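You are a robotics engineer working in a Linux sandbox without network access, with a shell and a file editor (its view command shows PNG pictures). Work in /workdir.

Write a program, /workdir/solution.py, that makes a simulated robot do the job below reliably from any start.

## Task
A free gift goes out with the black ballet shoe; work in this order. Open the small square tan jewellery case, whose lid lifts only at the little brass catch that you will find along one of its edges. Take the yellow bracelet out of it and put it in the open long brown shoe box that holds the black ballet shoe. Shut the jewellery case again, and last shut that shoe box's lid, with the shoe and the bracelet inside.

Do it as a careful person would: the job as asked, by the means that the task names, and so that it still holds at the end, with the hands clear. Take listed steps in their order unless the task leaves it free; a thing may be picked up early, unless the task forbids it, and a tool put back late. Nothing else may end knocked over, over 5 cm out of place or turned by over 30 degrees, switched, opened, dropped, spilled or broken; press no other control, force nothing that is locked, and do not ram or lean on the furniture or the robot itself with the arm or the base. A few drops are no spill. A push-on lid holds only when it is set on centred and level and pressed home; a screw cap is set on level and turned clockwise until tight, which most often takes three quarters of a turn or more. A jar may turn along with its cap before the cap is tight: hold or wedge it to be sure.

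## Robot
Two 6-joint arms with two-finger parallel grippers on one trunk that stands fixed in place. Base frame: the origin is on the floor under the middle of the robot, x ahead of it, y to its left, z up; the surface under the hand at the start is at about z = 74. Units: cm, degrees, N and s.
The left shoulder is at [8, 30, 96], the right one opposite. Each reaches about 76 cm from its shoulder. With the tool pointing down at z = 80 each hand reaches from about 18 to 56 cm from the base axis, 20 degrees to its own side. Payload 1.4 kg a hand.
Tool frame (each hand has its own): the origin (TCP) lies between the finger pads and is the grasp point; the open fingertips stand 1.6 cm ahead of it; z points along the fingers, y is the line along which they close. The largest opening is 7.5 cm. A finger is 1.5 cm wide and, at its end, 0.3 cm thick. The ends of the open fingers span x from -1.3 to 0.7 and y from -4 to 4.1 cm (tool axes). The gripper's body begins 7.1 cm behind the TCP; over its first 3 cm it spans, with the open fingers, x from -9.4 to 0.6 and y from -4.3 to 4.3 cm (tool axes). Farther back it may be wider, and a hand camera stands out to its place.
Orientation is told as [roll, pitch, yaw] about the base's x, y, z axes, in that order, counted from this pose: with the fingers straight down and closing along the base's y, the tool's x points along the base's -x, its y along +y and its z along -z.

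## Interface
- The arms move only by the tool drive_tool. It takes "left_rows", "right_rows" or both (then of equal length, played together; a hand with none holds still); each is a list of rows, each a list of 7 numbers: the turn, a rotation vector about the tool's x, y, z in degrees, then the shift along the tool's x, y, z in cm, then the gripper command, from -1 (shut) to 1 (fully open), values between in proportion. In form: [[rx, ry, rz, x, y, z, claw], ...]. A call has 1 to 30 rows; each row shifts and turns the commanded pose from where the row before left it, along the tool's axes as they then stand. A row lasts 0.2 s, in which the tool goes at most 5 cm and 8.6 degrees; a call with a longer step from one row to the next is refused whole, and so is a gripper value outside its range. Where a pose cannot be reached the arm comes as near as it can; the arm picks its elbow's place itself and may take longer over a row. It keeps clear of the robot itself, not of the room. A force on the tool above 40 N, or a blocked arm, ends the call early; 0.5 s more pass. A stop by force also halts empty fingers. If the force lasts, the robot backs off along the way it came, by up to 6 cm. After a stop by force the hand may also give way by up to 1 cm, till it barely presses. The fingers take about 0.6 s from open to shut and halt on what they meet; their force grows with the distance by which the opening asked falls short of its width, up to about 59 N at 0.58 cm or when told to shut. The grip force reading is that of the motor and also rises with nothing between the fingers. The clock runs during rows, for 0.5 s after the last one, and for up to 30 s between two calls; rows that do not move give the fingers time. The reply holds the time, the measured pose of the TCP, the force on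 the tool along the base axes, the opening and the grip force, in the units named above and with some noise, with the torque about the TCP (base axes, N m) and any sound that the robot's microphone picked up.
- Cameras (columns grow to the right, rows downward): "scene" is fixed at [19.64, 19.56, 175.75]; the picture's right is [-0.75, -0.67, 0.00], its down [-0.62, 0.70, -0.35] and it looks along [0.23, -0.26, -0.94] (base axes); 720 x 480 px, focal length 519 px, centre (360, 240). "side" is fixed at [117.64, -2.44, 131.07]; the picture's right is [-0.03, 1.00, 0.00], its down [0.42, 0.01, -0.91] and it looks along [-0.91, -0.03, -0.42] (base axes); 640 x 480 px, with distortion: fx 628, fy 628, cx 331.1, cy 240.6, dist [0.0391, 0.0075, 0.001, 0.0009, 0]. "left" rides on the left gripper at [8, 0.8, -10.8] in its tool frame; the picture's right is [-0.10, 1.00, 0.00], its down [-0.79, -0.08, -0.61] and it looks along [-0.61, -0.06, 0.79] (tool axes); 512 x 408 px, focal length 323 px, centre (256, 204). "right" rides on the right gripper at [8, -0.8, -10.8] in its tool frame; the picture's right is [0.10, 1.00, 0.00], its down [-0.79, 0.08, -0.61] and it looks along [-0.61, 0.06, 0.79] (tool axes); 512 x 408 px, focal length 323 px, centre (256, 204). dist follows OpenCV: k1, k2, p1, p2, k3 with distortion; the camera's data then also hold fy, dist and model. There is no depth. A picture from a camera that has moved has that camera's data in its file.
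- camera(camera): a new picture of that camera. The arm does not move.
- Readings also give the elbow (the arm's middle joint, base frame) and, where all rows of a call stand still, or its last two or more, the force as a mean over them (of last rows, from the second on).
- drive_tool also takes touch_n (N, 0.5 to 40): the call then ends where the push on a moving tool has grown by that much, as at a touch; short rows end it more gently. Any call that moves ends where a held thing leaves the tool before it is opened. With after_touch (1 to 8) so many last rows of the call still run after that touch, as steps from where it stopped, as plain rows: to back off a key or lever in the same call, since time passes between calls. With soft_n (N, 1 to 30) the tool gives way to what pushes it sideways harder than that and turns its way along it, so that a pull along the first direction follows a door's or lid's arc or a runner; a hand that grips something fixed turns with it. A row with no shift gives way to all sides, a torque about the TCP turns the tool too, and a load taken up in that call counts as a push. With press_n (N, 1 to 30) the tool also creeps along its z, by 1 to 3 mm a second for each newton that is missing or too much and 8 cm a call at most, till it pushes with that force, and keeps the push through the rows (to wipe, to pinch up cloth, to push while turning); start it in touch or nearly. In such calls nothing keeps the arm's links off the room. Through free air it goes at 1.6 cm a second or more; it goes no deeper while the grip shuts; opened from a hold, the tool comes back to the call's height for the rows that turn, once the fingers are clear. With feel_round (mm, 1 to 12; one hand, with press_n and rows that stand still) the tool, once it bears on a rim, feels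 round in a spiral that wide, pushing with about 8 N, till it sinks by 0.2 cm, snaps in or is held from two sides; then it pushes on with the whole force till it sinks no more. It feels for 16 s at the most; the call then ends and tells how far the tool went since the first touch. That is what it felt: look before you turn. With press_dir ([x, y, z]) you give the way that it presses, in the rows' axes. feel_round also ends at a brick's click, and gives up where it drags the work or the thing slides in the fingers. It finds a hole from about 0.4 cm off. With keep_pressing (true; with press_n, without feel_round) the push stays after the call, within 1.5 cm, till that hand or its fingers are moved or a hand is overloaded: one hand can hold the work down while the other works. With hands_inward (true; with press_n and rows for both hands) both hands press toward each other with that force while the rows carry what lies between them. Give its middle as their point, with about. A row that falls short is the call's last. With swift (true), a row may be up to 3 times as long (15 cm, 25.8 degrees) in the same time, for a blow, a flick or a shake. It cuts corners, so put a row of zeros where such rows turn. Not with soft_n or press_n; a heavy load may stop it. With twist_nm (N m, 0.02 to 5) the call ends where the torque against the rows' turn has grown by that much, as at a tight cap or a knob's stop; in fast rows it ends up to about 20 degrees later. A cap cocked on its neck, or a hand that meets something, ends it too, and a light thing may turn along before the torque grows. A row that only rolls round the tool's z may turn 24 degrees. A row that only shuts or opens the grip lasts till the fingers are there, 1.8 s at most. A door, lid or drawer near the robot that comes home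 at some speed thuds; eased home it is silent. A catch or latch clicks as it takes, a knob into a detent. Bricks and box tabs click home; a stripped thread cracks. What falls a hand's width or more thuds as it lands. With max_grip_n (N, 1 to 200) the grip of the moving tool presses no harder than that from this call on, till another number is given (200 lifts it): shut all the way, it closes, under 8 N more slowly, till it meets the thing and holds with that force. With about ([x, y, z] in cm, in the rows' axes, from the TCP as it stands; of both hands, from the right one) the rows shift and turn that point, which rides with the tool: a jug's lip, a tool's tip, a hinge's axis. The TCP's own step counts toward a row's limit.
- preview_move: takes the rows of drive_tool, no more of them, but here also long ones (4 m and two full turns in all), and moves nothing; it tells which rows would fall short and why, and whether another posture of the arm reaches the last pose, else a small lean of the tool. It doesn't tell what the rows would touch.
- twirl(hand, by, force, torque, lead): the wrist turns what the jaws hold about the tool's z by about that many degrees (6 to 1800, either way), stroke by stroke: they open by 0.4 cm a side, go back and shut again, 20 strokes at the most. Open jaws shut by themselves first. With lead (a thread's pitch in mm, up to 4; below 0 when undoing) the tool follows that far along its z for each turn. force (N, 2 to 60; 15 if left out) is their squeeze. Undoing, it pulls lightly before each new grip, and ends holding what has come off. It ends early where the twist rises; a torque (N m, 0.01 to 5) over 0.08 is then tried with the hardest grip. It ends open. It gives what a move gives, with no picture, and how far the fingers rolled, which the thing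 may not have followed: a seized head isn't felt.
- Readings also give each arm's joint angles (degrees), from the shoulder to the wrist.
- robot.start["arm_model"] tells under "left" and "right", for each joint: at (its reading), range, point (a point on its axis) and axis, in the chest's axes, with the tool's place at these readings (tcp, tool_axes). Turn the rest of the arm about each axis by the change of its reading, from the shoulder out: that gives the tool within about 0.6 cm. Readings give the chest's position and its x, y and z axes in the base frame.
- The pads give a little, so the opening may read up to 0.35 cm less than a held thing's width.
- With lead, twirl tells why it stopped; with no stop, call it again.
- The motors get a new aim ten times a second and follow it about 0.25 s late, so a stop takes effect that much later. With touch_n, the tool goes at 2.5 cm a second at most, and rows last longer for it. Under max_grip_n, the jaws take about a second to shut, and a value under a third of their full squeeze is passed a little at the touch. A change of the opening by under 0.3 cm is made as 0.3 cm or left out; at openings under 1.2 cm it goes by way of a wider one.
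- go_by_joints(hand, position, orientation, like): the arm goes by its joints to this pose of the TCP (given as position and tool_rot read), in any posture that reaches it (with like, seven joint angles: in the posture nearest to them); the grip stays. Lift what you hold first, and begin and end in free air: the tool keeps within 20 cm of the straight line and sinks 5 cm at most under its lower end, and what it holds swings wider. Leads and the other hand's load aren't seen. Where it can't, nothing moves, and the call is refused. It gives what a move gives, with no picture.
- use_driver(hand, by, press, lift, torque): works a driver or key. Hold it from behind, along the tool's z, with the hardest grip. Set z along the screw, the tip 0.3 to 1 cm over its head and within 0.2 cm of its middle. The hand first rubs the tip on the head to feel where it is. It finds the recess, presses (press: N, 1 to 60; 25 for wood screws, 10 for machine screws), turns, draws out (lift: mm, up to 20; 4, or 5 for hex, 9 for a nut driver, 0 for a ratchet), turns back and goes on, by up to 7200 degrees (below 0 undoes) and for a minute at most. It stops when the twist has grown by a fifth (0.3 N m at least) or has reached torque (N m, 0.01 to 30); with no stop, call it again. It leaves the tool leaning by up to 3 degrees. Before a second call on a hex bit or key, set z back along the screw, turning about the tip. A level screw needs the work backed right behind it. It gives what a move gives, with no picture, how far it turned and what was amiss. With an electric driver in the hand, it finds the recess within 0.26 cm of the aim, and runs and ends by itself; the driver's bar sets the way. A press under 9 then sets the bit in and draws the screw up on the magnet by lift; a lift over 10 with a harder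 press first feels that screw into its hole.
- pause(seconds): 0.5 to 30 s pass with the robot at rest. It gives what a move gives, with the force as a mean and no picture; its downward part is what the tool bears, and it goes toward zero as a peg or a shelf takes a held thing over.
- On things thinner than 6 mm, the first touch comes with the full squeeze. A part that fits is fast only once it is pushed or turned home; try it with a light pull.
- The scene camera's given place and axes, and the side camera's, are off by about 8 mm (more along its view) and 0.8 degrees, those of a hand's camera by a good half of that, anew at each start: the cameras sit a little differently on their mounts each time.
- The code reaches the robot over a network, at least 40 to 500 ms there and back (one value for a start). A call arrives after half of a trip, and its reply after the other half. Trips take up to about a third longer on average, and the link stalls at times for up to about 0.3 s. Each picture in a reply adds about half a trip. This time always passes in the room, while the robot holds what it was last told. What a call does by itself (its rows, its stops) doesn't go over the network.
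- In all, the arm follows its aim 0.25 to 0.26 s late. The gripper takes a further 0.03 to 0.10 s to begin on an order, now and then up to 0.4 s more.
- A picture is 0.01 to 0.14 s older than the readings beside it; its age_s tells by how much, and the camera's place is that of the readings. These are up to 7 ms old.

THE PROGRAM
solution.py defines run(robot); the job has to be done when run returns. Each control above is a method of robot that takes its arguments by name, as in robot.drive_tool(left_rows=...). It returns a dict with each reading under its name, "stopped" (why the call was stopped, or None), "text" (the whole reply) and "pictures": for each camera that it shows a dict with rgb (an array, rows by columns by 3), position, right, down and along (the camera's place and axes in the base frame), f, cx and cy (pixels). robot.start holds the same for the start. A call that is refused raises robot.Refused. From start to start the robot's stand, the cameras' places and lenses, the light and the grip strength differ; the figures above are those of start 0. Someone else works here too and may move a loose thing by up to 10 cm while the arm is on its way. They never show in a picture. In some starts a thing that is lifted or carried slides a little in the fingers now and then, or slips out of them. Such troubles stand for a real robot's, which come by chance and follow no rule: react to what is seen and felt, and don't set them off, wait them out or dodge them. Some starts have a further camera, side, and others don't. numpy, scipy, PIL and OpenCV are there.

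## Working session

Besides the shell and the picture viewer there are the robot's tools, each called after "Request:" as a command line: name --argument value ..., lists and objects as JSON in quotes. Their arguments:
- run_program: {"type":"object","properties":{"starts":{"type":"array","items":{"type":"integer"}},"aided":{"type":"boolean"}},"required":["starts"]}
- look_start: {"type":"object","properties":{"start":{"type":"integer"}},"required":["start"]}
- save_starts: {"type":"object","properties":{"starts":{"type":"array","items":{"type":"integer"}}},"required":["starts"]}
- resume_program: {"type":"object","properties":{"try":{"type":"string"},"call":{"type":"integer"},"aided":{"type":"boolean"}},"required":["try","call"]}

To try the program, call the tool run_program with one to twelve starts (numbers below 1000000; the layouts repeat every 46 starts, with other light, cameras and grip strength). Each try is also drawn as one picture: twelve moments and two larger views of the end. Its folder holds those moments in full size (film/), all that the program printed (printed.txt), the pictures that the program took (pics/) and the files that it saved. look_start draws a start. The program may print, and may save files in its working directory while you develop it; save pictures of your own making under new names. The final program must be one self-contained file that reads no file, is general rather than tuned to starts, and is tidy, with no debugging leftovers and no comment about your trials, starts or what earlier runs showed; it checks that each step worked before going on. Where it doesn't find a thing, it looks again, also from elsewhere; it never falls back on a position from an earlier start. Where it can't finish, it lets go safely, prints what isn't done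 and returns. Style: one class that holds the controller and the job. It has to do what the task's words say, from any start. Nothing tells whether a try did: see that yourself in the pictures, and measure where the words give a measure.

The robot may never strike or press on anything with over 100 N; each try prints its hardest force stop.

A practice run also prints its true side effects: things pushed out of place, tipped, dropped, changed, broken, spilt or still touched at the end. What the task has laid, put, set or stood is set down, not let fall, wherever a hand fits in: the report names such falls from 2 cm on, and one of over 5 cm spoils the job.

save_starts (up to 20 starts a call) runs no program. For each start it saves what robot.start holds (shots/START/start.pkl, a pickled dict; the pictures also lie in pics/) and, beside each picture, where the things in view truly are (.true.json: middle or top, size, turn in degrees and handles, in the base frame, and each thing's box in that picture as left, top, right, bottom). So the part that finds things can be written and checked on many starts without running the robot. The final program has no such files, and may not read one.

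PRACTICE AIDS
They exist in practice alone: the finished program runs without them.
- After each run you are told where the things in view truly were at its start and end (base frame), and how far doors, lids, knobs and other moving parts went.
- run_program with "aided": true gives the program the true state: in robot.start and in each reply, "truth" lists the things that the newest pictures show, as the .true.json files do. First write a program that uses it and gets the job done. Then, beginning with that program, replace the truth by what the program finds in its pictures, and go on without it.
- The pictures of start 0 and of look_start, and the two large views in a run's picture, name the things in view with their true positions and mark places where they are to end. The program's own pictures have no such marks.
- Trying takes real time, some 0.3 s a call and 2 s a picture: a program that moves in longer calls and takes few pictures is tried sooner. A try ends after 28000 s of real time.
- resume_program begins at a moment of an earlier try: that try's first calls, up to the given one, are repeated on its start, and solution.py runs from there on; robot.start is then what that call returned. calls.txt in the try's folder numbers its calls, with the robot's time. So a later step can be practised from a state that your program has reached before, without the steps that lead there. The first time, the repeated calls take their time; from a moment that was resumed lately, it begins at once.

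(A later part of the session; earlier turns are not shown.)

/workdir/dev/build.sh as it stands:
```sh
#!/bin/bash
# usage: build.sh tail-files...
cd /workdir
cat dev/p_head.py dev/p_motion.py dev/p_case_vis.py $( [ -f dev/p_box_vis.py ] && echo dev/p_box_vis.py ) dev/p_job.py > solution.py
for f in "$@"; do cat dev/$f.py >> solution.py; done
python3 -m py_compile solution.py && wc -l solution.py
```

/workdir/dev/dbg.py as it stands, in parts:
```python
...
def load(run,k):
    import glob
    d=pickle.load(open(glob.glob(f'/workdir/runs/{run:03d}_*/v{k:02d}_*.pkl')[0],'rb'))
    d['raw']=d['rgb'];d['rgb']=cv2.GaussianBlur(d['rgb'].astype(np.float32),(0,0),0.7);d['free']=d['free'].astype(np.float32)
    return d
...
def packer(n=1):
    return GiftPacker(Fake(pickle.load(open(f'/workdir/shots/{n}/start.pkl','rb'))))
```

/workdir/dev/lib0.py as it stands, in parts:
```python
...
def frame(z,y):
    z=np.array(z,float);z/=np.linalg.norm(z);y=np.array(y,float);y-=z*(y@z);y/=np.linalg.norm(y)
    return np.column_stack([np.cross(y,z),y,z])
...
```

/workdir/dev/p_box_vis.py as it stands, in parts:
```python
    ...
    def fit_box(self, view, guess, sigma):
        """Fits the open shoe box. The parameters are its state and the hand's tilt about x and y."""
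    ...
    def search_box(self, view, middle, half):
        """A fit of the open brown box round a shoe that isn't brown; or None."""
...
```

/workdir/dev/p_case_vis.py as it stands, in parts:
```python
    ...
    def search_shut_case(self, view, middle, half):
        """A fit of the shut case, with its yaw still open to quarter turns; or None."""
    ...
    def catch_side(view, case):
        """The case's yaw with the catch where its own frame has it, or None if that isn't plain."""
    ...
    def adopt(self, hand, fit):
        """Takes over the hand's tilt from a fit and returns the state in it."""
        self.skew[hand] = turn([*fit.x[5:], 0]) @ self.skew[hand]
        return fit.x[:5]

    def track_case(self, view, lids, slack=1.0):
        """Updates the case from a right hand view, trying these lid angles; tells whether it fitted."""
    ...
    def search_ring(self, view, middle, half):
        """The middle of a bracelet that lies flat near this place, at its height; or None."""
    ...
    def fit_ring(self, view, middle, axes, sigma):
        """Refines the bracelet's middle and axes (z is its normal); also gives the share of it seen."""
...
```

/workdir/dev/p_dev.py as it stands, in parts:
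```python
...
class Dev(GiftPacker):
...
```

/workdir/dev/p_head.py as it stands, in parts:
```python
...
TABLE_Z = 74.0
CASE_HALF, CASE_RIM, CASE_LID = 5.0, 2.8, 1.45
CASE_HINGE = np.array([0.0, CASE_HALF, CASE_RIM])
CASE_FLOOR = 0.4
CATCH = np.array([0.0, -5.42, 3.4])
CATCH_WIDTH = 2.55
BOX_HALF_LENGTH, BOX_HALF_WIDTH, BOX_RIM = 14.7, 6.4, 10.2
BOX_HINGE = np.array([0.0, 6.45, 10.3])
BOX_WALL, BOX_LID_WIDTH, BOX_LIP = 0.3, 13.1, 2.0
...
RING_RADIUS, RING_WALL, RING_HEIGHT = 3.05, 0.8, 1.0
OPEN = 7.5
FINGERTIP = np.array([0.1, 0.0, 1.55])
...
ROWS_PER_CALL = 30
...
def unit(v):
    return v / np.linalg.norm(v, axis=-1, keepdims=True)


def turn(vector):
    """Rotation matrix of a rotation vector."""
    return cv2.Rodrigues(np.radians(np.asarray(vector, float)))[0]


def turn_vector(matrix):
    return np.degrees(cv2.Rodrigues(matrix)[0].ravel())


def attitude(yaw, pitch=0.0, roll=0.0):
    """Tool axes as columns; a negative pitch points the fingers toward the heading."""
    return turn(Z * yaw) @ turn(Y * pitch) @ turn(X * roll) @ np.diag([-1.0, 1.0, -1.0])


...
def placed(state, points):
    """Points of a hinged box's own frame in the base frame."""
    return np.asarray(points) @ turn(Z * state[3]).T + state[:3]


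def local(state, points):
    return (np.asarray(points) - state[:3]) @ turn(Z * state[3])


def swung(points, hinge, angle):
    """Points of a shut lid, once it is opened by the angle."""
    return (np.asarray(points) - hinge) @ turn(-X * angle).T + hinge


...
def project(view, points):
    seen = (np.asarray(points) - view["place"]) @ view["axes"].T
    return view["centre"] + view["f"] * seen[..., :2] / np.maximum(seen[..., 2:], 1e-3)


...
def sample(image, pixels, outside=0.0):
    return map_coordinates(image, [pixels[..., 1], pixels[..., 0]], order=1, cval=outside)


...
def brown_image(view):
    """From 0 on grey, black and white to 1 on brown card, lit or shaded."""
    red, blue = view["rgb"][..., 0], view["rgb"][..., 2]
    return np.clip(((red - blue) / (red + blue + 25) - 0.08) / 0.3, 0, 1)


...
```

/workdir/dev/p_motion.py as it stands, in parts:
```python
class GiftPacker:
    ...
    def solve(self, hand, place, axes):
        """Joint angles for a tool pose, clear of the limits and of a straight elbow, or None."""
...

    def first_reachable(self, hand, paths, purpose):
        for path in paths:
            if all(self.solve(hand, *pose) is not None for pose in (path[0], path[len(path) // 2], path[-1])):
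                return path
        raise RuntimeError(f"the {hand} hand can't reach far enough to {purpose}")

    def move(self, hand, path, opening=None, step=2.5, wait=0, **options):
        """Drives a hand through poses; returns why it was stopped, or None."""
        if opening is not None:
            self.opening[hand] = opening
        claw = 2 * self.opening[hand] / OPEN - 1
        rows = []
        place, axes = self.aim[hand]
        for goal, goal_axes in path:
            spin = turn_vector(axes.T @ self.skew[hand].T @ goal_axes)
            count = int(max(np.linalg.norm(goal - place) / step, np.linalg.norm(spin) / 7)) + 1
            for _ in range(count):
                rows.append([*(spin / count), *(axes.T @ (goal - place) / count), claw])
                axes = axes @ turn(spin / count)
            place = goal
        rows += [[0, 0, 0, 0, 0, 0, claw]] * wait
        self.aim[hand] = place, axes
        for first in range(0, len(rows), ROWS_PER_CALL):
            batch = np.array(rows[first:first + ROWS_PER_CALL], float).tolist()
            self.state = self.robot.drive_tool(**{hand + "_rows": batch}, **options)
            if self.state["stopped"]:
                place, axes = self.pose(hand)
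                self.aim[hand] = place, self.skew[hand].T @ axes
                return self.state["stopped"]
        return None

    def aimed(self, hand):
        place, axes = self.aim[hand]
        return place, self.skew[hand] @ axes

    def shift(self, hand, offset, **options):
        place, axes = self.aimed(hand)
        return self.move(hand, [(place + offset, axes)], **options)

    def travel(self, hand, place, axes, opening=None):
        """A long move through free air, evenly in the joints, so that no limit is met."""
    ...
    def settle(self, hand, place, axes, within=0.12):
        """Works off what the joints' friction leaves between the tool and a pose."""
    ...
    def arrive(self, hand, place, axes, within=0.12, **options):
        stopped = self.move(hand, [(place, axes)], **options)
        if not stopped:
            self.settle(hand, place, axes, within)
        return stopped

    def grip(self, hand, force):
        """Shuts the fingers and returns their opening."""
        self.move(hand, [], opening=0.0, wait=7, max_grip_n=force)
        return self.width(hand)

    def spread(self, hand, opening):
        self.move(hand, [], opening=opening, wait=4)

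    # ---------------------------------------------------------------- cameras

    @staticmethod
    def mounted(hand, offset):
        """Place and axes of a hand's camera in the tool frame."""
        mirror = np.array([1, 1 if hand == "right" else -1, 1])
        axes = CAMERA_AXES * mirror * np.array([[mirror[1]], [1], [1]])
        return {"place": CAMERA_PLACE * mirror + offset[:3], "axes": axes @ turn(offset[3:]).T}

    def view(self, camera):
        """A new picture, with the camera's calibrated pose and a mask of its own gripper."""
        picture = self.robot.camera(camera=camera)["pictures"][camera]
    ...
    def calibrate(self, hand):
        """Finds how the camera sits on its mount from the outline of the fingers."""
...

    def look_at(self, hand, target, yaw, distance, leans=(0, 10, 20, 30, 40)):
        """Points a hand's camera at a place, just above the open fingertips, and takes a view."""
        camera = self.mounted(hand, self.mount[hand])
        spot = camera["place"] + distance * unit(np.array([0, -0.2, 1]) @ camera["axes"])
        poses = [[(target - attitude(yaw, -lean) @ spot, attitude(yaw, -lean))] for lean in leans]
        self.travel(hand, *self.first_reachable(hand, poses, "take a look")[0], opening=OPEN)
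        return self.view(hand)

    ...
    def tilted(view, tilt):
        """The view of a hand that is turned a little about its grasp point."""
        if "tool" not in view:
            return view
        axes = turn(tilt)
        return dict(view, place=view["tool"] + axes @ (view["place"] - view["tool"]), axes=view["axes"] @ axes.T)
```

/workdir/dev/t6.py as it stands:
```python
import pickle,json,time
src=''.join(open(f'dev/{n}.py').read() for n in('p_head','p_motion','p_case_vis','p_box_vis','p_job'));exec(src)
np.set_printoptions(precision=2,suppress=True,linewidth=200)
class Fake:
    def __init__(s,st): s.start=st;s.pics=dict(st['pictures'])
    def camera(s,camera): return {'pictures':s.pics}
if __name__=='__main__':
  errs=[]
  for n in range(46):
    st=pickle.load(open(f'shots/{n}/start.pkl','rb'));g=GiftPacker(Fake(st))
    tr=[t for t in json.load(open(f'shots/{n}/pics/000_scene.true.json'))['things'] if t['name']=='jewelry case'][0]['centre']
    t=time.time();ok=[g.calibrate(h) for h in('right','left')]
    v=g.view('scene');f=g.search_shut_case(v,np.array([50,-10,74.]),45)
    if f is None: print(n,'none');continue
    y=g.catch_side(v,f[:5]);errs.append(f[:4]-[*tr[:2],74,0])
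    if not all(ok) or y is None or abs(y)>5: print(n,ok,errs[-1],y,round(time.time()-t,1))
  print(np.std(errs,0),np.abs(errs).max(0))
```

```bash
cd /workdir; cat > dev/pl.sh <<'EOF'
#!/bin/bash
# compact log of a run
sed -E "s/np\.(float64|int64)//g; s/array//g; s/ +/ /g; s/Fit\(x=//; s/share=\((0\.[0-9]{2})[0-9]*\)/sh \1/; s/support=//; s/\('box( lid)?', \[[^]]*\], (120\.0, None|0, -96\.0)\),? ?//g; s/[(),']//g" /workdir/runs/$(printf %03d $1)_*/printed.txt | cut -c1-220
EOF
chmod +x dev/pl.sh; dev/pl.sh 7 | grep -v "fit_case"
```

```text
 VIEW 1 #1 right [case lid [53.0 -15.1 78.0] -0.0 None case [53.0 -15.0 75.4] 0 0.0]
 -> calibrate True
 VIEW 2 #2 left [case lid [53.0 -15.1 78.0] -0.0 None case [53.0 -15.0 75.4] 0 0.0]
 -> calibrate True
== find_case
 VIEW 3 #3 scene [case lid [53.0 -15.1 78.0] -0.0 None case [53.0 -15.0 75.4] 0 0.0]
 #4 t4.7 r p [ 52.91 -22.88 91.94] err [-0.09 -0.14 0.28] [-0.1 -0.3 -0.5] F [-13.0 -2.1 -3.9] w 7.5 0.0 
 VIEW 4 #5 right [case lid [53.0 -15.1 78.0] -0.0 None case [53.0 -15.0 75.4] 0 0.0]
 -> catch_side -0.8456748694284784
== lift_by_catch
 #6 t6.8 r p [ 53.01 -24.71 86.38] err [0.1 0.04 0.63] [-0.3 -0.4 -0.2] F [-5.7 1.4 0.4] w 4.99 0.0 
 #7 t8.0 r p [ 53.22 -23.45 81.87] err [ 0.29 -0.2 0.62] [-0.4 -0.9 0.1] F [0.1 -1.2 1.8] w 4.99 0.1 
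 settle 1 [ 0.02 -0. 0.09]
 VIEW 5 #9 right [case lid [53.0 -15.1 78.0] -0.0 None case [53.0 -15.0 75.4] 0 0.0 ]
 -> track_case True
 #10 t10.5 r p [ 53.29 -22.77 78.26] err [ 0.37 -0.22 0.6 ] [-0.7 -0.9 -0.1] F [-5.4 0.4 2.6] w 4.99 0.1 
 settle 1 [-0.13 0. -0.12]
 VIEW 6 #12 right [case lid [53.0 -15.1 78.0] -0.0 None bracelet [53.0 -15.0 74.9] 0 -90.0 case [53.0 -15.0 75.4] 0 0.0 ]
 -> track_case True
 #13 t12.7 r p [ 52.85 -21.41 77.55] err [-0.12 -0.16 0.15] [-0.1 -0.2 -0. ] F [-7.8 -0.5 1.4] w 4.99 0.0 
 settle 5 [-0.03 -0.03 -0.11]
 #19 t21.2 r p [ 52.85 -21.23 77.31] err [ 0.16 -0.39 0.09] [-0.5 -0.2 -0.3] F [-3.3 -0.8 0.8] w 2.58 13.3 
 #20 t25.8 r p [ 52.69 -17.66 84.91] err [-0.18 -1.85 -1.35] [10.3 -0.2 0.3] F [8.0 2.1 1.1] w 2.58 13.0 
 #21 t27.9 r p [ 52.63 -17.74 84.9 ] err [-0.24 -1.93 -1.36] [10.2 -0.1 0.2] F [-2.3 -1.5 -1.2] w 4.98 0.1 
 #22 t29.2 r p [ 52.36 -23.13 87.32] err [-0.49 -2.32 -2.94] [10.3 0.4 -0. ] F [10.6 4.3 1.7] w 4.98 0.2 
== check_case
 #23 t31.6 r p [ 53.26 -29.41 84.53] err [-0.32 -1.91 -3.08] [ 9.6 -0.6 -0.2] F [0.9 0.2 -0.5] w 7.47 0.0 
 VIEW 7 #24 right [case lid [53.3 -13.0 80.7] 36.1 None bracelet [53.4 -14.7 74.9] 0 -90.0 case [53.3 -14.6 75.4] 0 0.0]
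 -> track_case True
== push_case_open
 #25 t34.8 r p [ 53.21 -29.38 84.42] err [-0.37 -1.88 -3.19] [ 9.7 -0.4 -0.1] F [-0.9 0.3 0.2] w 0.0 40.7 
 #26 t36.1 r p [ 53.14 -25.48 82.36] err [-0.23 -1.71 -3.02] [ 9.7 -0.1 0.1] F [3.0 -1.0 -0.7] w 0.0 40.5 
 #27 t37.4 r p [ 53.45 -21.98 79.12] err [ 0.04 -1.21 -1.76] [ 9.7 -1. 0.3] F [3.4 -1.6 1.8] w 0.0 40.4 
 #28 t43.0 r p [ 53.17 -11.3 84.56] err [-0.38 -2.08 -1.06] [10. 0.8 0.1] F [5.4 -1.2 -1.3] w 0.0 41.3 
 #29 t44.3 r p [ 53.1 -15.53 86.77] err [-0.4 -2.21 -1.86] [9.5 0.8 0. ] F [6.0 0.0 -1.6] w 0.0 40.9 
== check_case
 #30 t46.1 r p [ 53.85 -30.35 82.3 ] err [-0.08 -1.56 -3.14] [10.2 -0.7 0.1] F [3.7 -1.6 0.5] w 7.5 0.1 
 VIEW 8 #31 right [case lid [53.3 -8.8 81.9] 86.3 None bracelet [53.4 -14.7 74.9] 0 -90.0 case [53.3 -14.6 75.4] 0 0.0]
 -> track_case True
== push_case_open
 #32 t49.5 r p [ 53.71 -30.42 81.92] err [-0.22 -1.63 -3.52] [10.3 -0.4 0.2] F [-2.5 0.3 -0.2] w 0.0 41.0 
 #33 t50.7 r p [ 53.63 -29.12 80.74] err [ 0.37 -13.2 -9.15] [11. -0.7 -0.4] F [-10.1 3.1 2.0] w 0.0 40.9 
 #34 t52.0 r p [ 53.48 -25.54 76.08] err [ 0.22 -12.62 -9.31] [11. -0.4 -0.2] F [9.3 -3.1 -3.9] w 0.0 40.6 
 #35 t54.1 r p [ 53.43 -21.35 77.18] err [ 0.17 -12.52 -8.7 ] [11. 0.2 -0.5] F [6.3 -1.7 -2.0] w 0.0 40.9 
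 #36 t55.3 r p [ 53.74 -25.42 80.46] err [ 0.48 -12.7 -8.41] [11.7 -0.9 -0.5] F [3.1 -0.7 -0.1] w 0.0 41.4 
== check_case
Traceback most recent call last:
 File "<frozen runpy>" line 203 in _run_module_as_main
 File "<frozen runpy>" line 88 in _run_code
 got = runpy.run_path"solution.py"["run"]Robot
 File "solution.py" line 828 in run
 g.open_case
 ~~~~~~~~~~~^^
 File "solution.py" line 707 in open_case
 self.check_case
 ~~~~~~~~~~~~~~~^^
 File "solution.py" line 812 in method
 out = getattrGiftPacker names *a **kw if not isinstanceGiftPacker.__dict__[name] staticmethod else getattrGiftPacker name*a **kw
 ~~~~~~~~~~~~~~~~~~~~~~~~~^^^^^^^^^^^^^
 File "solution.py" line 658 in check_case
 view = self.look_at_case
 File "solution.py" line 636 in look_at_case
 return self.look_at"right" self.case[:3] + Z * CASE_RIM yaw 30
 ~~~~~~~~~~~~^^^^^^^^^^^^^^^^^^^^^^^^^^^^^^^^^^^^^^^^^^^^^^^^
 File "solution.py" line 456 in look_at
 self.travelhand *self.first_reachablehand poses "take a look"[0] opening=OPEN
 ~~~~~~~~~~~~~~~~~~~~^^^^^^^^^^^^^^^^^^^^^^^^^^^^
 File "solution.py" line 307 in first_reachable
 raise RuntimeErrorf"the {hand} hand cant reach far enough to {purpose}"
RuntimeError: the right hand cant reach far enough to take a look
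```

```bash
cd /workdir; python3 - <<'EOF'
m=open('dev/p_motion.py').read()
a=m.index("        rows = []\n        place, axes = self.aim[hand]");b=m.index("    def aimed")
m=m[:a]+'''        rows, aims = [], []
        place, axes = self.aim[hand]
        for goal, goal_axes in path:
            spin = turn_vector(axes.T @ self.skew[hand].T @ goal_axes)
            count = int(max(np.linalg.norm(goal - place) / step, np.linalg.norm(spin) / 7)) + 1
            stride = (goal - place) / count
            for _ in range(count):
                rows.append([*(spin / count), *(axes.T @ stride), claw])
                place, axes = place + stride, axes @ turn(spin / count)
                aims.append((place, axes))
        rows += [[0, 0, 0, 0, 0, 0, claw]] * wait
        aims += [(place, axes)] * wait
        for first in range(0, len(rows), ROWS_PER_CALL):
            batch = np.array(rows[first:first + ROWS_PER_CALL], float).tolist()
            self.state = self.robot.drive_tool(**{hand + "_rows": batch}, **options)
            self.aim[hand] = aims[first + len(batch) - 1]
            (place, axes), (aim, aim_axes) = self.pose(hand), self.aimed(hand)
            short = np.linalg.norm(aim - place) > 2 or np.linalg.norm(turn_vector(aim_axes @ axes.T)) > 3.5
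            if short or self.state["stopped"]:
                self.aim[hand] = place, self.skew[hand].T @ axes
                return self.state["stopped"] or "fell short"
        return None

'''+m[b:]
m=m.replace('''    def first_reachable(self, hand, paths, purpose):
        for path in paths:
            if all(self.solve(hand, *pose) is not None for pose in (path[0], path[len(path) // 2], path[-1])):
                return path
        raise RuntimeError(f"the {hand} hand can't reach far enough to {purpose}")
''','''    def choose(self, hand, choices, poses, purpose):
        """The first of the choices for which the hand reaches all of poses(choice)."""
        for choice in choices:
            if all(self.solve(hand, *pose) is not None for pose in poses(choice)):
                return choice
        raise RuntimeError(f"the {hand} hand can't reach far enough to {purpose}")
''')
a=m.index("    def look_at");b=m.index("    @staticmethod\n    def tilted")
m=m[:a]+'''    def look_at(self, hand, target, yaw, distance):
        """Points a hand's camera at a place, just past the open fingertips, and takes a view."""
        camera = self.mounted(hand, self.mount[hand])
        spot = camera["place"] + distance * unit(np.array([0, -0.2, 1]) @ camera["axes"])

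        def pose(leans):
            axes = turn(Y * -leans[1]) @ attitude(yaw, -leans[0])
            return target - axes @ spot, axes

        leans = sorted(itertools.product(range(0, 31, 10), range(0, 41, 10)), key=lambda pair: (sum(pair), pair[1]))
        self.travel(hand, *pose(self.choose(hand, leans, lambda pair: [pose(pair)], "take a look")), opening=OPEN)
        return self.view(hand)

'''+m[b:]
open('dev/p_motion.py','w').write(m)
EOF
cat > dev/t13.py <<'EOF'
exec(open('/workdir/dev/t6.py').read().split("if __name__")[0]);exec(open('/workdir/dev/dbg.py').read())
g=packer()
def arc(case,lean,angle):
    axes=turn(Z*case[3])@turn(-Y*lean)@attitude(90,-40);p=placed(case,CATCH)-axes@[-.55,0,.75]
    h=placed(case,CASE_HINGE);R=turn(turn(Z*case[3])@-X*angle)
    return h+R@(p-h),R@axes
t=time.time()
for c in ((53,-25),(48,-20),(53,-15),(53,-20),(58,-15),(63,-15),(60,-8),(53,-5),(63,-25),(43,-15),(53,-35)):
    case=np.array([*c,74,0,0.])
    print(c,[(lean,max([a for a in range(0,56,5) if g.solve('right',*arc(case,lean,a)) is not None],default=None)) for lean in (0,5,10,15,20,30)])
print(time.time()-t)
case=np.array([53,-15,74,0,0.])
for a in range(30,56,5):print(a,g.solve('right',*arc(case,0,a)))
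EOF
python3 dev/t13.py
```

```text
(53, -25) [(0, 55), (5, 55), (10, 55), (15, 55), (20, 55), (30, 55)]
(48, -20) [(0, 55), (5, 55), (10, 55), (15, 55), (20, 55), (30, 55)]
(53, -15) [(0, 45), (5, 55), (10, 55), (15, 55), (20, 55), (30, 55)]
(53, -20) [(0, 55), (5, 55), (10, 55), (15, 55), (20, 55), (30, 55)]
(58, -15) [(0, 20), (5, 30), (10, 40), (15, 50), (20, 55), (30, 55)]
(63, -15) [(0, None), (5, None), (10, 5), (15, 25), (20, 40), (30, 55)]
(60, -8) [(0, None), (5, 10), (10, 20), (15, 30), (20, 40), (30, 50)]
(53, -5) [(0, 30), (5, 35), (10, 40), (15, 45), (20, 50), (30, 55)]
(63, -25) [(0, None), (5, None), (10, None), (15, 40), (20, 55), (30, 55)]
(43, -15) [(0, 55), (5, 55), (10, 55), (15, 55), (20, 55), (30, 55)]
(53, -35) [(0, 55), (5, 55), (10, 55), (15, 55), (20, 55), (30, 55)]
1.8506510257720947
30 [ 14.37  53.59   0.    59.17  64.66  80.3  -75.42]
35 [ 16.73  55.6    0.    54.06  68.86  85.19 -73.22]
40 [ 19.07  58.47   0.    47.7   73.78  89.98 -70.94]
45 [ 21.38  62.52   0.    39.45  79.74  94.65 -68.57]
50 None
55 None
```

```bash
cd /workdir; cat >> dev/p_box_vis.py <<'EOF'

    @staticmethod
    def widest_gap(view, box):
        """The best place on the box's floor between the shoe and a long wall, in the box's frame."""
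        inner = BOX_HALF_WIDTH - BOX_WALL
        lengths, depths = np.arange(-11.5, 11.6, 0.5), np.arange(0.8, inner, 0.1)
        brown, gaps = brown_image(view), []
        for side in (-1, 1):
            points = lengths[:, None, None] * X + side * (inner - depths[None, :, None]) * Y
            clear = np.all([sample(brown, project(view, placed(box, points + Z * height)), 1) > 0.5
                            for height in (2.0, 4.5)], 0)
            room = depths[0] + 0.1 * clear.cumprod(1).sum(1)
            for k in range(6, len(lengths) - 6):
                width = room[k - 6:k + 7].min()
                gaps.append((width, lengths[k], side * (inner - width / 2)))
        return np.array([*max(gaps)[1:], BOX_WALL])
EOF
cat > dev/p_job.py <<'EOF'

    # ---------------------------------------------------------------- opening the case

    def look_at_case(self, yaw=None):
        yaw = self.case[3] + 90 if yaw is None else yaw
        return self.look_at("right", self.case[:3] + Z * CASE_RIM, yaw, 30)

    def find_case(self):
        """Finds the shut case and the edge with its catch."""
        for yaw in (90, 0, 45, -60):
            rough = self.search_shut_case(self.view("scene"), np.array([50.0, -10.0, TABLE_Z]), 35)
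            if rough is None:
                continue
            self.case = rough.x[:5]
            view = self.look_at_case(yaw)
            fit = self.search_shut_case(view, self.case[:3], 14)
            if fit is None:
                continue
            catch = self.catch_side(self.tilted(view, [*fit.x[5:], 0]), fit.x[:5])
            self.case = self.adopt("right", fit)
            if catch is not None:
                self.case[3] = catch
                return
        raise RuntimeError("the jewellery case or its catch wasn't found")

    def check_case(self):
        """Looks at the case from the front and returns its lid's angle."""
        view = self.look_at_case()
        if not self.track_case(view, (0, 25, 50, 75, 95)):
            self.find_case()
        return self.case[4]

    def lift_by_catch(self):
        """Pinches the catch by its ends and swings the lid part way open."""
        def pinch(lean, offset=(0, 0, 0)):
            axes = turn(Z * self.case[3]) @ turn(Y * -lean) @ attitude(90, -40)
            return placed(self.case, CATCH + offset) - axes @ [-0.55, 0, 0.75], axes

        def swing(pose, angle):
            hinge, spin = placed(self.case, CASE_HINGE), turn(turn(Z * self.case[3]) @ X * -angle)
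            return hinge + spin @ (pose[0] - hinge), spin @ pose[1]

        lean = self.choose("right", range(0, 31, 5), lambda lean: [swing(pinch(lean), 42)], "open the case")
        self.travel("right", *pinch(lean, [0, -3, 8]), opening=5.0)
        for offset in ([0, -1.5, 3.5], [0, -1.2, 0.3]):
            if self.arrive("right", *pinch(lean, offset), within=0.25) or not self.track_case(self.view("right"), [0]):
                self.shift("right", turn(Z * self.case[3]) @ [0, -2, 6])
                return
        self.arrive("right", *pinch(lean))
        if abs(self.grip("right", 15) - CATCH_WIDTH) < 0.4:
            self.move("right", [swing(self.pose("right"), angle) for angle in np.arange(2.5, 41, 2.5)])
        self.spread("right", 5.0)
        self.shift("right", turn(Z * self.case[3]) @ [0, -5, 4])

    def push_case_open(self):
        """Pushes the raised lid upright with the slanted edge of the shut fingers."""
        def touch(lean, angle, offset=(0, 0, 0)):
            axes = turn(Z * self.case[3]) @ turn(Y * -lean) @ attitude(90, -50)
            edge = swung([0, -CASE_HALF, CASE_RIM], CASE_HINGE, angle)
            return placed(self.case, edge + offset) - axes @ [-1.5, 0, 0], axes

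        lid = self.case[4]
        lean = self.choose("right", range(0, 41, 5), lambda lean: [touch(lean, 98)], "open the case")
        self.grip("right", 200)
        self.travel("right", *touch(lean, lid, [0, -5, 3]))
        self.move("right", [touch(lean, lid, [0, -2, -0.7])])
        self.move("right", [touch(lean, angle) for angle in np.arange(lid, 99, 3.0)], step=0.7)
        self.move("right", [touch(lean, 97, [0, -5, 3])])

    def open_case(self):
        self.find_case()
        for _ in range(7):
            if self.case[4] > 85:
                return
            if self.case[4] < 25:
                self.lift_by_catch()
            else:
                self.push_case_open()
            self.check_case()
        raise RuntimeError("the jewellery case didn't open")

    # ---------------------------------------------------------------- the bracelet

    def pick_bracelet(self):
        """Takes the bracelet by its wall, in a front corner of the case."""
        ring = self.search_ring(self.view("right"), self.case[:3] + Z * (CASE_FLOOR + RING_HEIGHT / 2), 3)
        yaw = self.case[3] - 45
        outward = turn(Z * yaw) @ -Y

        def grasp(height, out, lean):
            axes = attitude(yaw, -lean)
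            tip = ring + outward * (RING_RADIUS + out) + Z * (height - RING_HEIGHT / 2)
            return tip - axes @ FINGERTIP, axes

        lean = 20
        self.travel("right", *grasp(15, 2, lean), opening=5.0)
        for height in (7, 3.5):
            self.arrive("right", *grasp(height, 0.3, lean), within=0.2)
            view = self.view("right")
            ring, _, share = self.fit_ring(view, ring, np.eye(3), [1, 1, 0.3, 0.1, 0.1])
            print("ring", ring, share)
        self.arrive("right", *grasp(3.2, 0.2, lean), opening=2.2)
        self.arrive("right", *grasp(1.5, 0.1, lean))
        self.view("right")
        self.arrive("right", *grasp(0.2, -0.1, lean))
        self.view("right")
        width = self.grip("right", 30)
        place, axes = self.pose("right")
        self.held = axes.T @ (ring - place), axes.T
        self.view("right")
        self.shift("right", Z * 4, step=1.0)
        self.view("right")
        self.shift("right", Z * 12 + outward * 2)

    def hand_over(self):
        """Passes the bracelet to the left hand, which takes it by its faces on the far side."""
        place, axes = self.pose("right")
        middle, ring_axes, share = self.fit_ring(self.view("right"), place + axes @ self.held[0], axes @ self.held[1],
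                                                 [0.5, 0.5, 0.5, 15, 15])
        print("held", self.held[0], axes.T @ (middle - place), axes.T @ ring_axes[:, 2], share)
        held, normal = axes.T @ (middle - place), axes.T @ ring_axes[:, 2]
        meeting = placed(self.box, swung([3, -BOX_HALF_WIDTH, BOX_RIM], BOX_HINGE, self.box[4]) + [0, 5, 6.5])

        def offer(angles):
            axes = attitude(*angles)
            return meeting - axes @ held, axes

        def take(pose, back, middle=meeting):
            across = pose[1] @ normal
            ahead = unit(np.cross(across, np.cross(-pose[1][:, 1], across)))
            axes = np.c_[np.cross(across, ahead), across, ahead]
            return middle - ahead * (RING_RADIUS + back) - axes @ [-0.3, 0, 0.4], axes

        for angles in itertools.product((10, 25, -5), (-45, -55), (25, 35, 15)):
            pose = offer(angles)
            print(angles, self.solve("right", *pose), self.solve("left", *take(pose, 0)), self.solve("left", *take(pose, 7)))
        angles = (10, -45, 25)
        self.travel("left", *take(offer(angles), 12), opening=5.0)
        self.travel("right", *offer(angles))
        self.settle("right", *offer(angles), 0.3)
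        self.view("right")
        place, axes = pose = self.pose("right")
        middle = place + axes @ held
        for back in (7, 3):
            self.arrive("left", *take(pose, back, middle), within=0.2)
            view = self.view("left")
            print("left sees", middle, self.fit_ring(view, middle, axes @ self.held[1], [0.7, 0.7, 0.7, 4, 4]))
        self.arrive("left", *take(pose, 0, middle))
        self.view("left"); self.view("right")
        self.grip("left", 30)
        self.view("left"); self.view("right")
        self.spread("right", 2.6)
        self.shift("right", -axes[:, 2] * 4)
        self.view("left"); self.view("right")
        self.shift("right", -Y * 10)
        self.look_at_case()

    # ---------------------------------------------------------------- the shoe box

    def box_yaw(self):
        """Heading of the box's long axis, away from the robot."""
        return (self.box[3] + 90) % 180 - 90

    def find_box(self):
        self.box = self.search_box(self.view("scene"), np.array([50.0, 10.0, TABLE_Z]), 35).x[:5]
        self.shift("left", Z * 9)
        view = self.look_at("left", placed(self.box, [0, 1, 8]), self.box_yaw(), 40)
        fit = max((self.fit_box(view, np.r_[self.box[:2], TABLE_Z, self.box[3:]], [1.5, 1.5, 0.7, 2, 0.3, 3, 3])
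                   for _ in range(3)), key=lambda fit: fit.support)
        self.gap = self.widest_gap(self.tilted(view, [*fit.x[5:], 0]), fit.x)
        print("gap", self.gap)
        self.box = self.adopt("left", fit)

    def set_down(self):
        """Stands the bracelet on the box's floor beside the shoe."""
        tilt = turn(turn(Z * self.box[3]) @ X * 10 * np.sign(self.gap[1]))

        def pose(lean, height):
            axes = tilt @ attitude(self.box_yaw(), -lean)
            middle = placed(self.box, self.gap + Z * (RING_RADIUS + RING_WALL / 2)) + tilt @ Z * height
            return middle - axes @ [-0.3, 0, 0.4 + RING_RADIUS], axes

        lean = self.choose("left", range(10, 41, 5), lambda lean: [pose(lean, 0), pose(lean, 13)], "lower the bracelet")
        print("lean", lean)
        self.travel("left", placed(self.box, [4, 0, 31]), attitude(self.box_yaw(), -40))
        self.view("left")
        self.travel("left", *pose(lean, 13))
        self.arrive("left", *pose(lean, 11.5), within=0.2)
        self.view("left")
        self.arrive("left", *pose(lean, 5), within=0.2)
        self.view("left")
        self.move("left", [pose(lean, 0)], step=0.6)
        self.view("left")
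        self.settle("left", *pose(lean, 0), 0.3)
        self.view("left")
        self.spread("left", 1.9)
        self.view("left")
        self.move("left", [pose(lean, 3)], step=0.8)
        self.move("left", [pose(lean, 13)])
        self.look_at("left", placed(self.box, [0, 1, 8]), self.box_yaw(), 38)

    # ---------------------------------------------------------------- shutting the lids

    def push_shut(self, hand, state, hinge, edge):
        """Brings the shut fingers behind an open lid, whose outer edge this is, and eases it home."""
        tilt = turn(turn(Z * state[3]) @ X * 15)
        top, contact = swung(edge, hinge, state[4]), edge + Y * 2
        behind = top + [0, 3.5, -2.2]

        def pose(lean, point):
            axes = tilt @ attitude((state[3] + 90) % 180 - 90, -lean)
            return placed(state, point) - axes @ FINGERTIP, axes

        approach = [top + [0, -2, 4], top + [0, 4, 3.5], behind]
        lean = self.choose(hand, range(10, 51, 5), lambda lean: [pose(lean, point) for point in approach + [contact]],
                           "shut a lid")
        print("lean", lean)
        self.grip(hand, 200)
        self.travel(hand, *pose(lean, approach[0]))
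        self.move(hand, [pose(lean, point) for point in approach[1:]], step=1.5)
        self.view("side")
        for angles in np.array_split(np.arange(state[4], 0, -3), 5):
            self.move(hand, [pose(lean, swung(contact, hinge, angle)) for angle in angles], step=0.7)
            self.view("side")
        self.move(hand, [pose(lean, contact - Z * 0.5)], step=0.3)
        self.view("side")
        self.move(hand, [], wait=8, press_n=10, press_dir=list(self.pose(hand)[1].T @ -Z))
        print("tip", local(state, self.pose(hand)[0] + self.pose(hand)[1] @ FINGERTIP), contact)
        self.view("side")
        self.move(hand, [pose(lean, contact + Z * 10)])
        self.view("side")

    def shut_case(self):
        self.check_case()
        self.push_shut("right", self.case, CASE_HINGE, np.array([0, -CASE_HALF, CASE_RIM + CASE_LID]))
        self.check_case()

    def shut_box(self):
        self.push_shut("left", self.box, BOX_HINGE, BOX_HINGE + [3, -BOX_LID_WIDTH, 0.2])
EOF
cat > dev/t14.py <<'EOF'
exec(open('/workdir/dev/t6.py').read().split("if __name__")[0]);exec(open('/workdir/dev/dbg.py').read())
g=packer()
for k in (3,4):
    v=load(6,k);f=g.fit_box(v,np.array([41.9,16.2,74,174,121]),[1.5,1.5,.7,2,.3,3,3]);print(g.widest_gap(g.tilted(v,[*f.x[5:],0]),f.x))
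A=attitude(0,-20);held=A.T@np.array([0,3.05,.3])+FINGERTIP;normal=A.T@Z
for c in ((53,-25),(48,-20),(53,-15)):
    box=np.array([c[0]-6.1,c[1]+36.2,74,174,121])
    meeting = placed(box, swung([3, -BOX_HALF_WIDTH, BOX_RIM], BOX_HINGE, box[4]) + [0, 5, 6.5]);print(c,meeting)
    def offer(angles):
        axes = attitude(*angles)
        return meeting - axes @ held, axes
    def take(pose, back, s):
        across = s*pose[1] @ normal
        ahead = unit(np.cross(across, np.cross(-pose[1][:, 1], across)))
        axes = np.c_[np.cross(across, ahead), across, ahead]
        return meeting - ahead * (RING_RADIUS + back) - axes @ [-0.3, 0, 0.4], axes
    for angles in itertools.product((10, 25), (-45, -60), (25, 40)):
        pose = offer(angles);r=lambda q:None if q is None else q.round().astype(int)
        print(angles,pose[1][:,1], r(g.solve("right", *pose)), *[r(g.solve("left", *take(pose, b,s))) for s in (1,-1) for b in (0,10)])
EOF
python3 dev/t14.py
```

```text
[-8.   3.9  0.3]
[-8.    3.95  0.3 ]
(53, -25) [ 42.04  -6.37 101.87]
(10, -45, 25) [-0.45  0.84  0.3 ] [ 22   0   0 108  24  74   9] None None [ 31   7   0 120 -17  61  52] [ 21 -12   0 130  -6  51  48]
(10, -45, 40) [-0.58  0.68  0.45] [ 15   5   0 108  19  54   5] None None [ 38   4   0 114   0  79  52] [ 34 -17   0 121  13  76  50]
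(10, -60, 25) [-0.52  0.83  0.21] [ 23  -8   0 124   1  76   7] None None [ 33   6   0 126 -28  66  42] [ 24 -16   0 140 -19  57  39]
(10, -60, 40) [-0.68  0.66  0.32] [ 16  -2   0 123  -3  55   3] None None [ 41   1   0 123 -16  87  43] [ 40 -23   0 135  -3  86  43]
(25, -45, 25) [-0.65  0.7   0.3 ] [ 18   7   0 100  31  60  -5] None None [ 38   2   0 126 -21  82  60] [ 35 -23   0 139  -9  78  58]
(25, -45, 40) [-0.74  0.5   0.45] [ 13  15   0  95  34  42 -12] [  57    5    0  121   -7  110 -112] [  65  -16    0  129    8  117 -108] [ 45   2   0 116   0  99  62] [ 49 -19   0 123  14 103  64]
(25, -60, 25) [-0.71  0.67  0.21] [ 18  -2   0 118   6  59  -4] None None [ 41   2   0 131 -30  88  47] [ 40 -25   0 146 -19  87  47]
(25, -60, 40) [-0.83  0.46  0.32] [ 13   7   0 111   9  40 -10] None None [ 49   1   0 123 -14 109  51] [ 57 -21   0 133  -1 116  53]
(48, -20) [ 37.04  -1.37 101.87]
(10, -45, 25) [-0.45  0.84  0.3 ] [ 34  -5   0 113  22  83  17] None None [ 28  -7   0 134 -16  58  51] [ 13 -27   0 139   4  44  43]
(10, -45, 40) [-0.58  0.68  0.45] [ 26  -2   0 116  14  62  13] None None [ 36 -11   0 128   1  78  51] [ 29 -33   0 130  21  72  48]
(10, -60, 25) [-0.52  0.83  0.21] [ 37 -12   0 128   1  89  13] None None [ 30 -10   0 141 -27  63  41] [ 16 -34   0 149  -9  49  37]
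(10, -60, 40) [-0.68  0.66  0.32] [ 28  -8   0 129  -6  66  10] None None [ 40 -15   0 137 -13  86  43] [ 38 -42   0 143   7  84  42]
(25, -45, 25) [-0.65  0.7   0.3 ] [ 29   1   0 107  26  68   3] None [  57  -46    0  157   -3   99 -115] [ 36 -14   0 140 -19  80  59] [ 30 -42   0 147   3  74  57]
(25, -45, 40) [-0.74  0.5   0.45] [ 23   6   0 106  24  49  -2] [  60  -10    0  136   -6  113 -110] [  72  -32    0  138   17  123 -103] [ 45 -14   0 130   2  99  62] [ 50 -35   0 131  22 104  65]
(25, -60, 25) [-0.71  0.67  0.21] [ 30  -8   0 124   3  69   3] None None [ 40 -15   0 145 -28  87  47] [ 38 -46   0 154  -6  85  47]
(25, -60, 40) [-0.83  0.46  0.32] [ 23  -1   0 121   1  48  -1] None None [ 50 -15   0 137 -12 110  51] [ 62 -39   0 141   9 121  55]
(53, -15) [ 42.04   3.63 101.87]
(10, -45, 25) [-0.45  0.84  0.3 ] [36 11  0 97 23 84 18] None None [ 15  -1   0 127 -12  46  45] [  0 -15   0 130  10  32  33]
(10, -45, 40) [-0.58  0.68  0.45] [ 30  12   0 101  14  65  15] None None [ 22  -7   0 123   3  66  44] [ 12 -25   0 125  23  57  38]
(10, -60, 25) [-0.52  0.83  0.21] [ 38   4   0 114   0  90  14] None None [ 17  -4   0 135 -25  50  37] [  1 -22   0 141  -8  35  29]
(10, -60, 40) [-0.68  0.66  0.32] [ 31   7   0 115  -7  69  11] None None [ 25 -11   0 134 -13  72  38] [ 16 -35   0 140   6  63  34]
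(25, -45, 25) [-0.65  0.7   0.3 ] [32 16  0 90 27 70  5] None None [ 22  -9   0 136 -18  66  54] [ 10 -33   0 143   1  55  50]
(25, -45, 40) [-0.74  0.5   0.45] [27 21  0 88 25 51  2] None [  51  -38    0  141   15  105 -115] [ 30 -12   0 128   1  86  56] [ 28 -34   0 131  20  84  55]
(25, -60, 25) [-0.71  0.67  0.21] [ 33   7   0 109   2  72   4] None None [ 25 -11   0 142 -28  72  44] [ 15 -39   0 151  -9  62  41]
(25, -60, 40) [-0.83  0.46  0.32] [ 27  13   0 105   1  52   1] None None [ 35 -14   0 137 -14  96  46] [ 38 -41   0 143   7  99  47]
```

```bash
cd /workdir; python3 - <<'EOF'
j=open('dev/p_job.py').read()
j=j.replace("across = pose[1] @ normal","across = -pose[1] @ normal")
a=j.index("        for angles in itertools.product((10, 25, -5)");b=j.index('        self.travel("left", *take(offer')
j=j[:a]+"        angles = (5, -45, 30)\n"+j[b:]
open('dev/p_job.py','w').write(j)
EOF
cat > dev/e3.py <<'EOF'


def run(robot):
    g = Dev(robot)
    g.calibrate("right"); g.calibrate("left")
    g.find_box()
    g.open_case()
    g.pick_bracelet()
    g.hand_over()
    g.set_down()
    g.shut_case()
    g.shut_box()
EOF
dev/build.sh p_dev e3
```

```text
984 solution.py
```

Request:
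run_program --starts '[2]' --aided true

```text
start 2: the program ran to its end; ended at 229 s after 170 calls; force stops 0; side effects: bracelet was dropped, not set down; bracelet was let fall 18 cm into its place; picture: runs/008_start2/film.png
truly, at the start (base frame, cm): jewelry case lid middle [53.0, -15.1, 78.0], turned to -0.0 degrees (shut 0.0, open 100.0); long shoe box top [46.9, 21.2, 74.3], turned -96.0 degrees; long shoe box lid middle [46.0, 11.4, 90.6], turned to 120.0 degrees (shut 0.0, open 150.0); slide sandal middle [49.9, 35.4, 87.5], turned -91.0 degrees; narrow shoe box lid middle [52.3, 35.6, 84.2], turned to -0.0 degrees (shut 0.0, open 150.0); long shoe box middle [46.1, 21.3, 79.1], turned -96.0 degrees; ballet shoe middle [46.9, 20.9, 77.4], turned -90.0 degrees; narrow shoe box middle [52.3, 34.9, 79.1], turned -93.0 degrees; jewelry case middle [53.0, -15.0, 75.4], turned 0.0 degrees; sneaker middle [54.3, 49.9, 92.8], turned -87.0 degrees; small carton lid middle [55.8, 53.2, 86.8], turned to -0.0 degrees (shut 0.0, open 150.0); small carton middle [55.8, 54.0, 80.3], turned -89.0 degrees; UV shoe sanitizer start key middle [69.4, -42.0, 79.6], slid to -0.0 (shut 0.0, open 0.5); jewelled sandal middle [79.2, 12.5, 86.7], turned -96.0 degrees; worn shoe box lid middle [78.0, 10.2, 84.2], turned to -0.0 degrees (shut 0.0, open 150.0); worn shoe box middle [78.8, 12.4, 79.1], turned -96.0 degrees
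truly, at the end (base frame, cm): jewelry case lid middle [53.1, -13.5, 78.0], turned to -0.0 degrees (shut 0.0, open 100.0); bracelet middle [48.1, 4.1, 74.4], turned -169.0 degrees; long shoe box top [46.9, 21.2, 74.3], turned -96.0 degrees; long shoe box lid middle [47.0, 21.9, 84.3], turned to -0.0 degrees (shut 0.0, open 150.0); slide sandal middle [49.9, 35.4, 87.5], turned -91.0 degrees; narrow shoe box lid middle [52.3, 35.6, 84.2], turned to -0.0 degrees (shut 0.0, open 150.0); long shoe box middle [46.1, 21.3, 79.1], turned -96.0 degrees; ballet shoe middle [46.9, 20.9, 77.4], turned -90.0 degrees; narrow shoe box middle [52.3, 34.9, 79.1], turned -93.0 degrees; jewelry case middle [53.1, -13.4, 75.4], turned 2.0 degrees; sneaker middle [54.3, 49.9, 92.8], turned -87.0 degrees; small carton lid middle [55.8, 53.2, 86.8], turned to -0.0 degrees (shut 0.0, open 150.0); UV shoe sanitizer start key middle [69.4, -42.0, 79.6], slid to -0.0 (shut 0.0, open 0.5); small carton middle [55.8, 54.0, 80.3], turned -89.0 degrees; jewelled sandal middle [79.2, 12.5, 86.7], turned -96.0 degrees; wash dish middle [85.0, -17.0, 76.3], turned -90.0 degrees
truly, parts that move: jewelry case lid turns from 0 (shut) to 100 (open) degrees: -0 at the start, -0 to 92 on the way, -0 at the end; long shoe box lid turns from 0 (shut) to 150 (open) degrees: 120 at the start, -0 to 120 on the way, -0 at the end; narrow shoe box lid turns from 0 (shut) to 150 (open) degrees: -0 at the start, -0 to -0 on the way, -0 at the end; small carton lid turns from 0 (shut) to 150 (open) degrees: -0 at the start, -0 to -0 on the way, -0 at the end; UV shoe sanitizer start key slides from 0 (shut) to 5 (open) mm: -0 at the start, -0 to -0 on the way, -0 at the end; worn shoe box lid turns from 0 (shut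) to 150 (open) degrees: -0 at the start, -0 to -0 on the way, -0 at the end; UV shoe sanitizer lid turns from 0 (shut) to 105 (open) degrees: -0 at the start, -0 to -0 on the way, -0 at the end
 2.0), ('box', [46.1, 21.3, 79.1], 0, -96.0)]
  #157 t213.7 l p [43.95 18.29 95.93] err [ 0.1   0.21 -0.45] [0.9 1.1 0.2] F [4.4, -2.3, 0.6] w 0.0 34.0 
 VIEW 50 #158 side [('case lid', [53.1, -13.5, 78.0], -0.0, None), ('bracelet', [48.1, 4.1, 74.4], 0, -169.0), ('box lid', [46.5, 17.2, 91.1], 71.6, None), ('box', [46.1, 21.3, 79.1], 0, -96.0), ('case', [53.1, -13.4, 75.4], 0, 2.0)]
  #159 t216.4 l p [44.26 22.34 94.07] err [-0.05  0.19 -0.2 ] [0.9 1.2 0.2] F [6.0, -0.9, 1.3] w 0.0 34.5 
 VIEW 51 #160 side [('case lid', [53.1, -13.5, 78.0], -0.0, None), ('bracelet', [48.1, 4.1, 74.4], 0, -169.0), ('box lid', [46.7, 19.6, 89.6], 48.6, None), ('box', [46.1, 21.3, 79.1], 0, -96.0), ('case', [53.1, -13.4, 75.4], 0, 2.0)]
    TEXT ['heard: thud']
  #161 t219.1 l p [44.54 25.23 91.  ] err [-0.1   0.2   0.32] [0.9 0.1 0.3] F [1.3, -0.9, 1.6] w 0.0 34.2 
 VIEW 52 #162 side [('case lid', [53.1, -13.5, 78.0], -0.0, None), ('bracelet', [48.1, 4.1, 74.4], 0, -169.0), ('box lid', [47.0, 21.9, 84.3], -0.0, None), ('box', [46.1, 21.3, 79.1], 0, -96.0), ('case', [53.1, -13.4, 75.4], 0, 2.0)]
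  #163 t221.8 l p [44.92 26.61 86.68] err [0.14 0.41 0.47] [ 1.  -0.   0.2] F [-0.9, 0.1, 2.2] w 0.0 34.1 
 VIEW 53 #164 side [('case lid', [53.1, -13.5, 78.0], -0.0, None), ('bracelet', [48.1, 4.1, 74.4], 0, -169.0), ('box lid', [47.0, 21.9, 84.3], -0.0, None), ('box', [46.1, 21.3, 79.1], 0, -96.0), ('case', [53.1, -13.4, 75.4], 0, 2.0)]
  #165 t223.5 l p [44.95 26.58 86.01] err [0.17 0.37 0.64] [ 0.9 -0.1  0.2] F [-0.1, 0.4, 2.5] w 0.0 34.4 
 VIEW 54 #166 side [('case lid', [53.1, -13.5, 78.0], -0.0, None), ('bracelet', [48.1, 4.1, 74.4], 0, -169.0), ('box lid', [47.0, 21.9, 84.3], -0.0, None), ('box', [46.1, 21.3, 79.1], 0, -96.0), ('case', [53.1, -13.4, 75.4], 0, 2.0)]
  #167 t226.2 l p [44.96 26.46 85.91] err [0.18 0.25 0.54] [ 0.2 -0.3  0.3] F [5.0, 1.1, 11.2] w 0.0 34.7 
tip [ 2.84 -4.92 10.54] [ 3.   -4.65 10.5 ]
 VIEW 55 #168 side [('case lid', [53.1, -13.5, 78.0], -0.0, None), ('bracelet', [48.1, 4.1, 74.4], 0, -169.0), ('box lid', [47.0, 21.9, 84.3], -0.0, None), ('box', [46.1, 21.3, 79.1], 0, -96.0), ('case', [53.1, -13.4, 75.4], 0, 2.0)]
  #169 t228.3 l p [44.8  26.42 93.57] err [0. 0. 0.] [0. 0. 0.] F [6.4, 0.5, -0.1] w 0.0 34.2 fell short
 VIEW 56 #170 side [('case lid', [53.1, -13.5, 78.0], -0.0, None), ('bracelet', [48.1, 4.1, 74.4], 0, -169.0), ('box lid', [47.0, 21.9, 84.3], -0.0, None), ('box', [46.1, 21.3, 79.1], 0, -96.0), ('case', [53.1, -13.4, 75.4], 0, 2.0)]
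```

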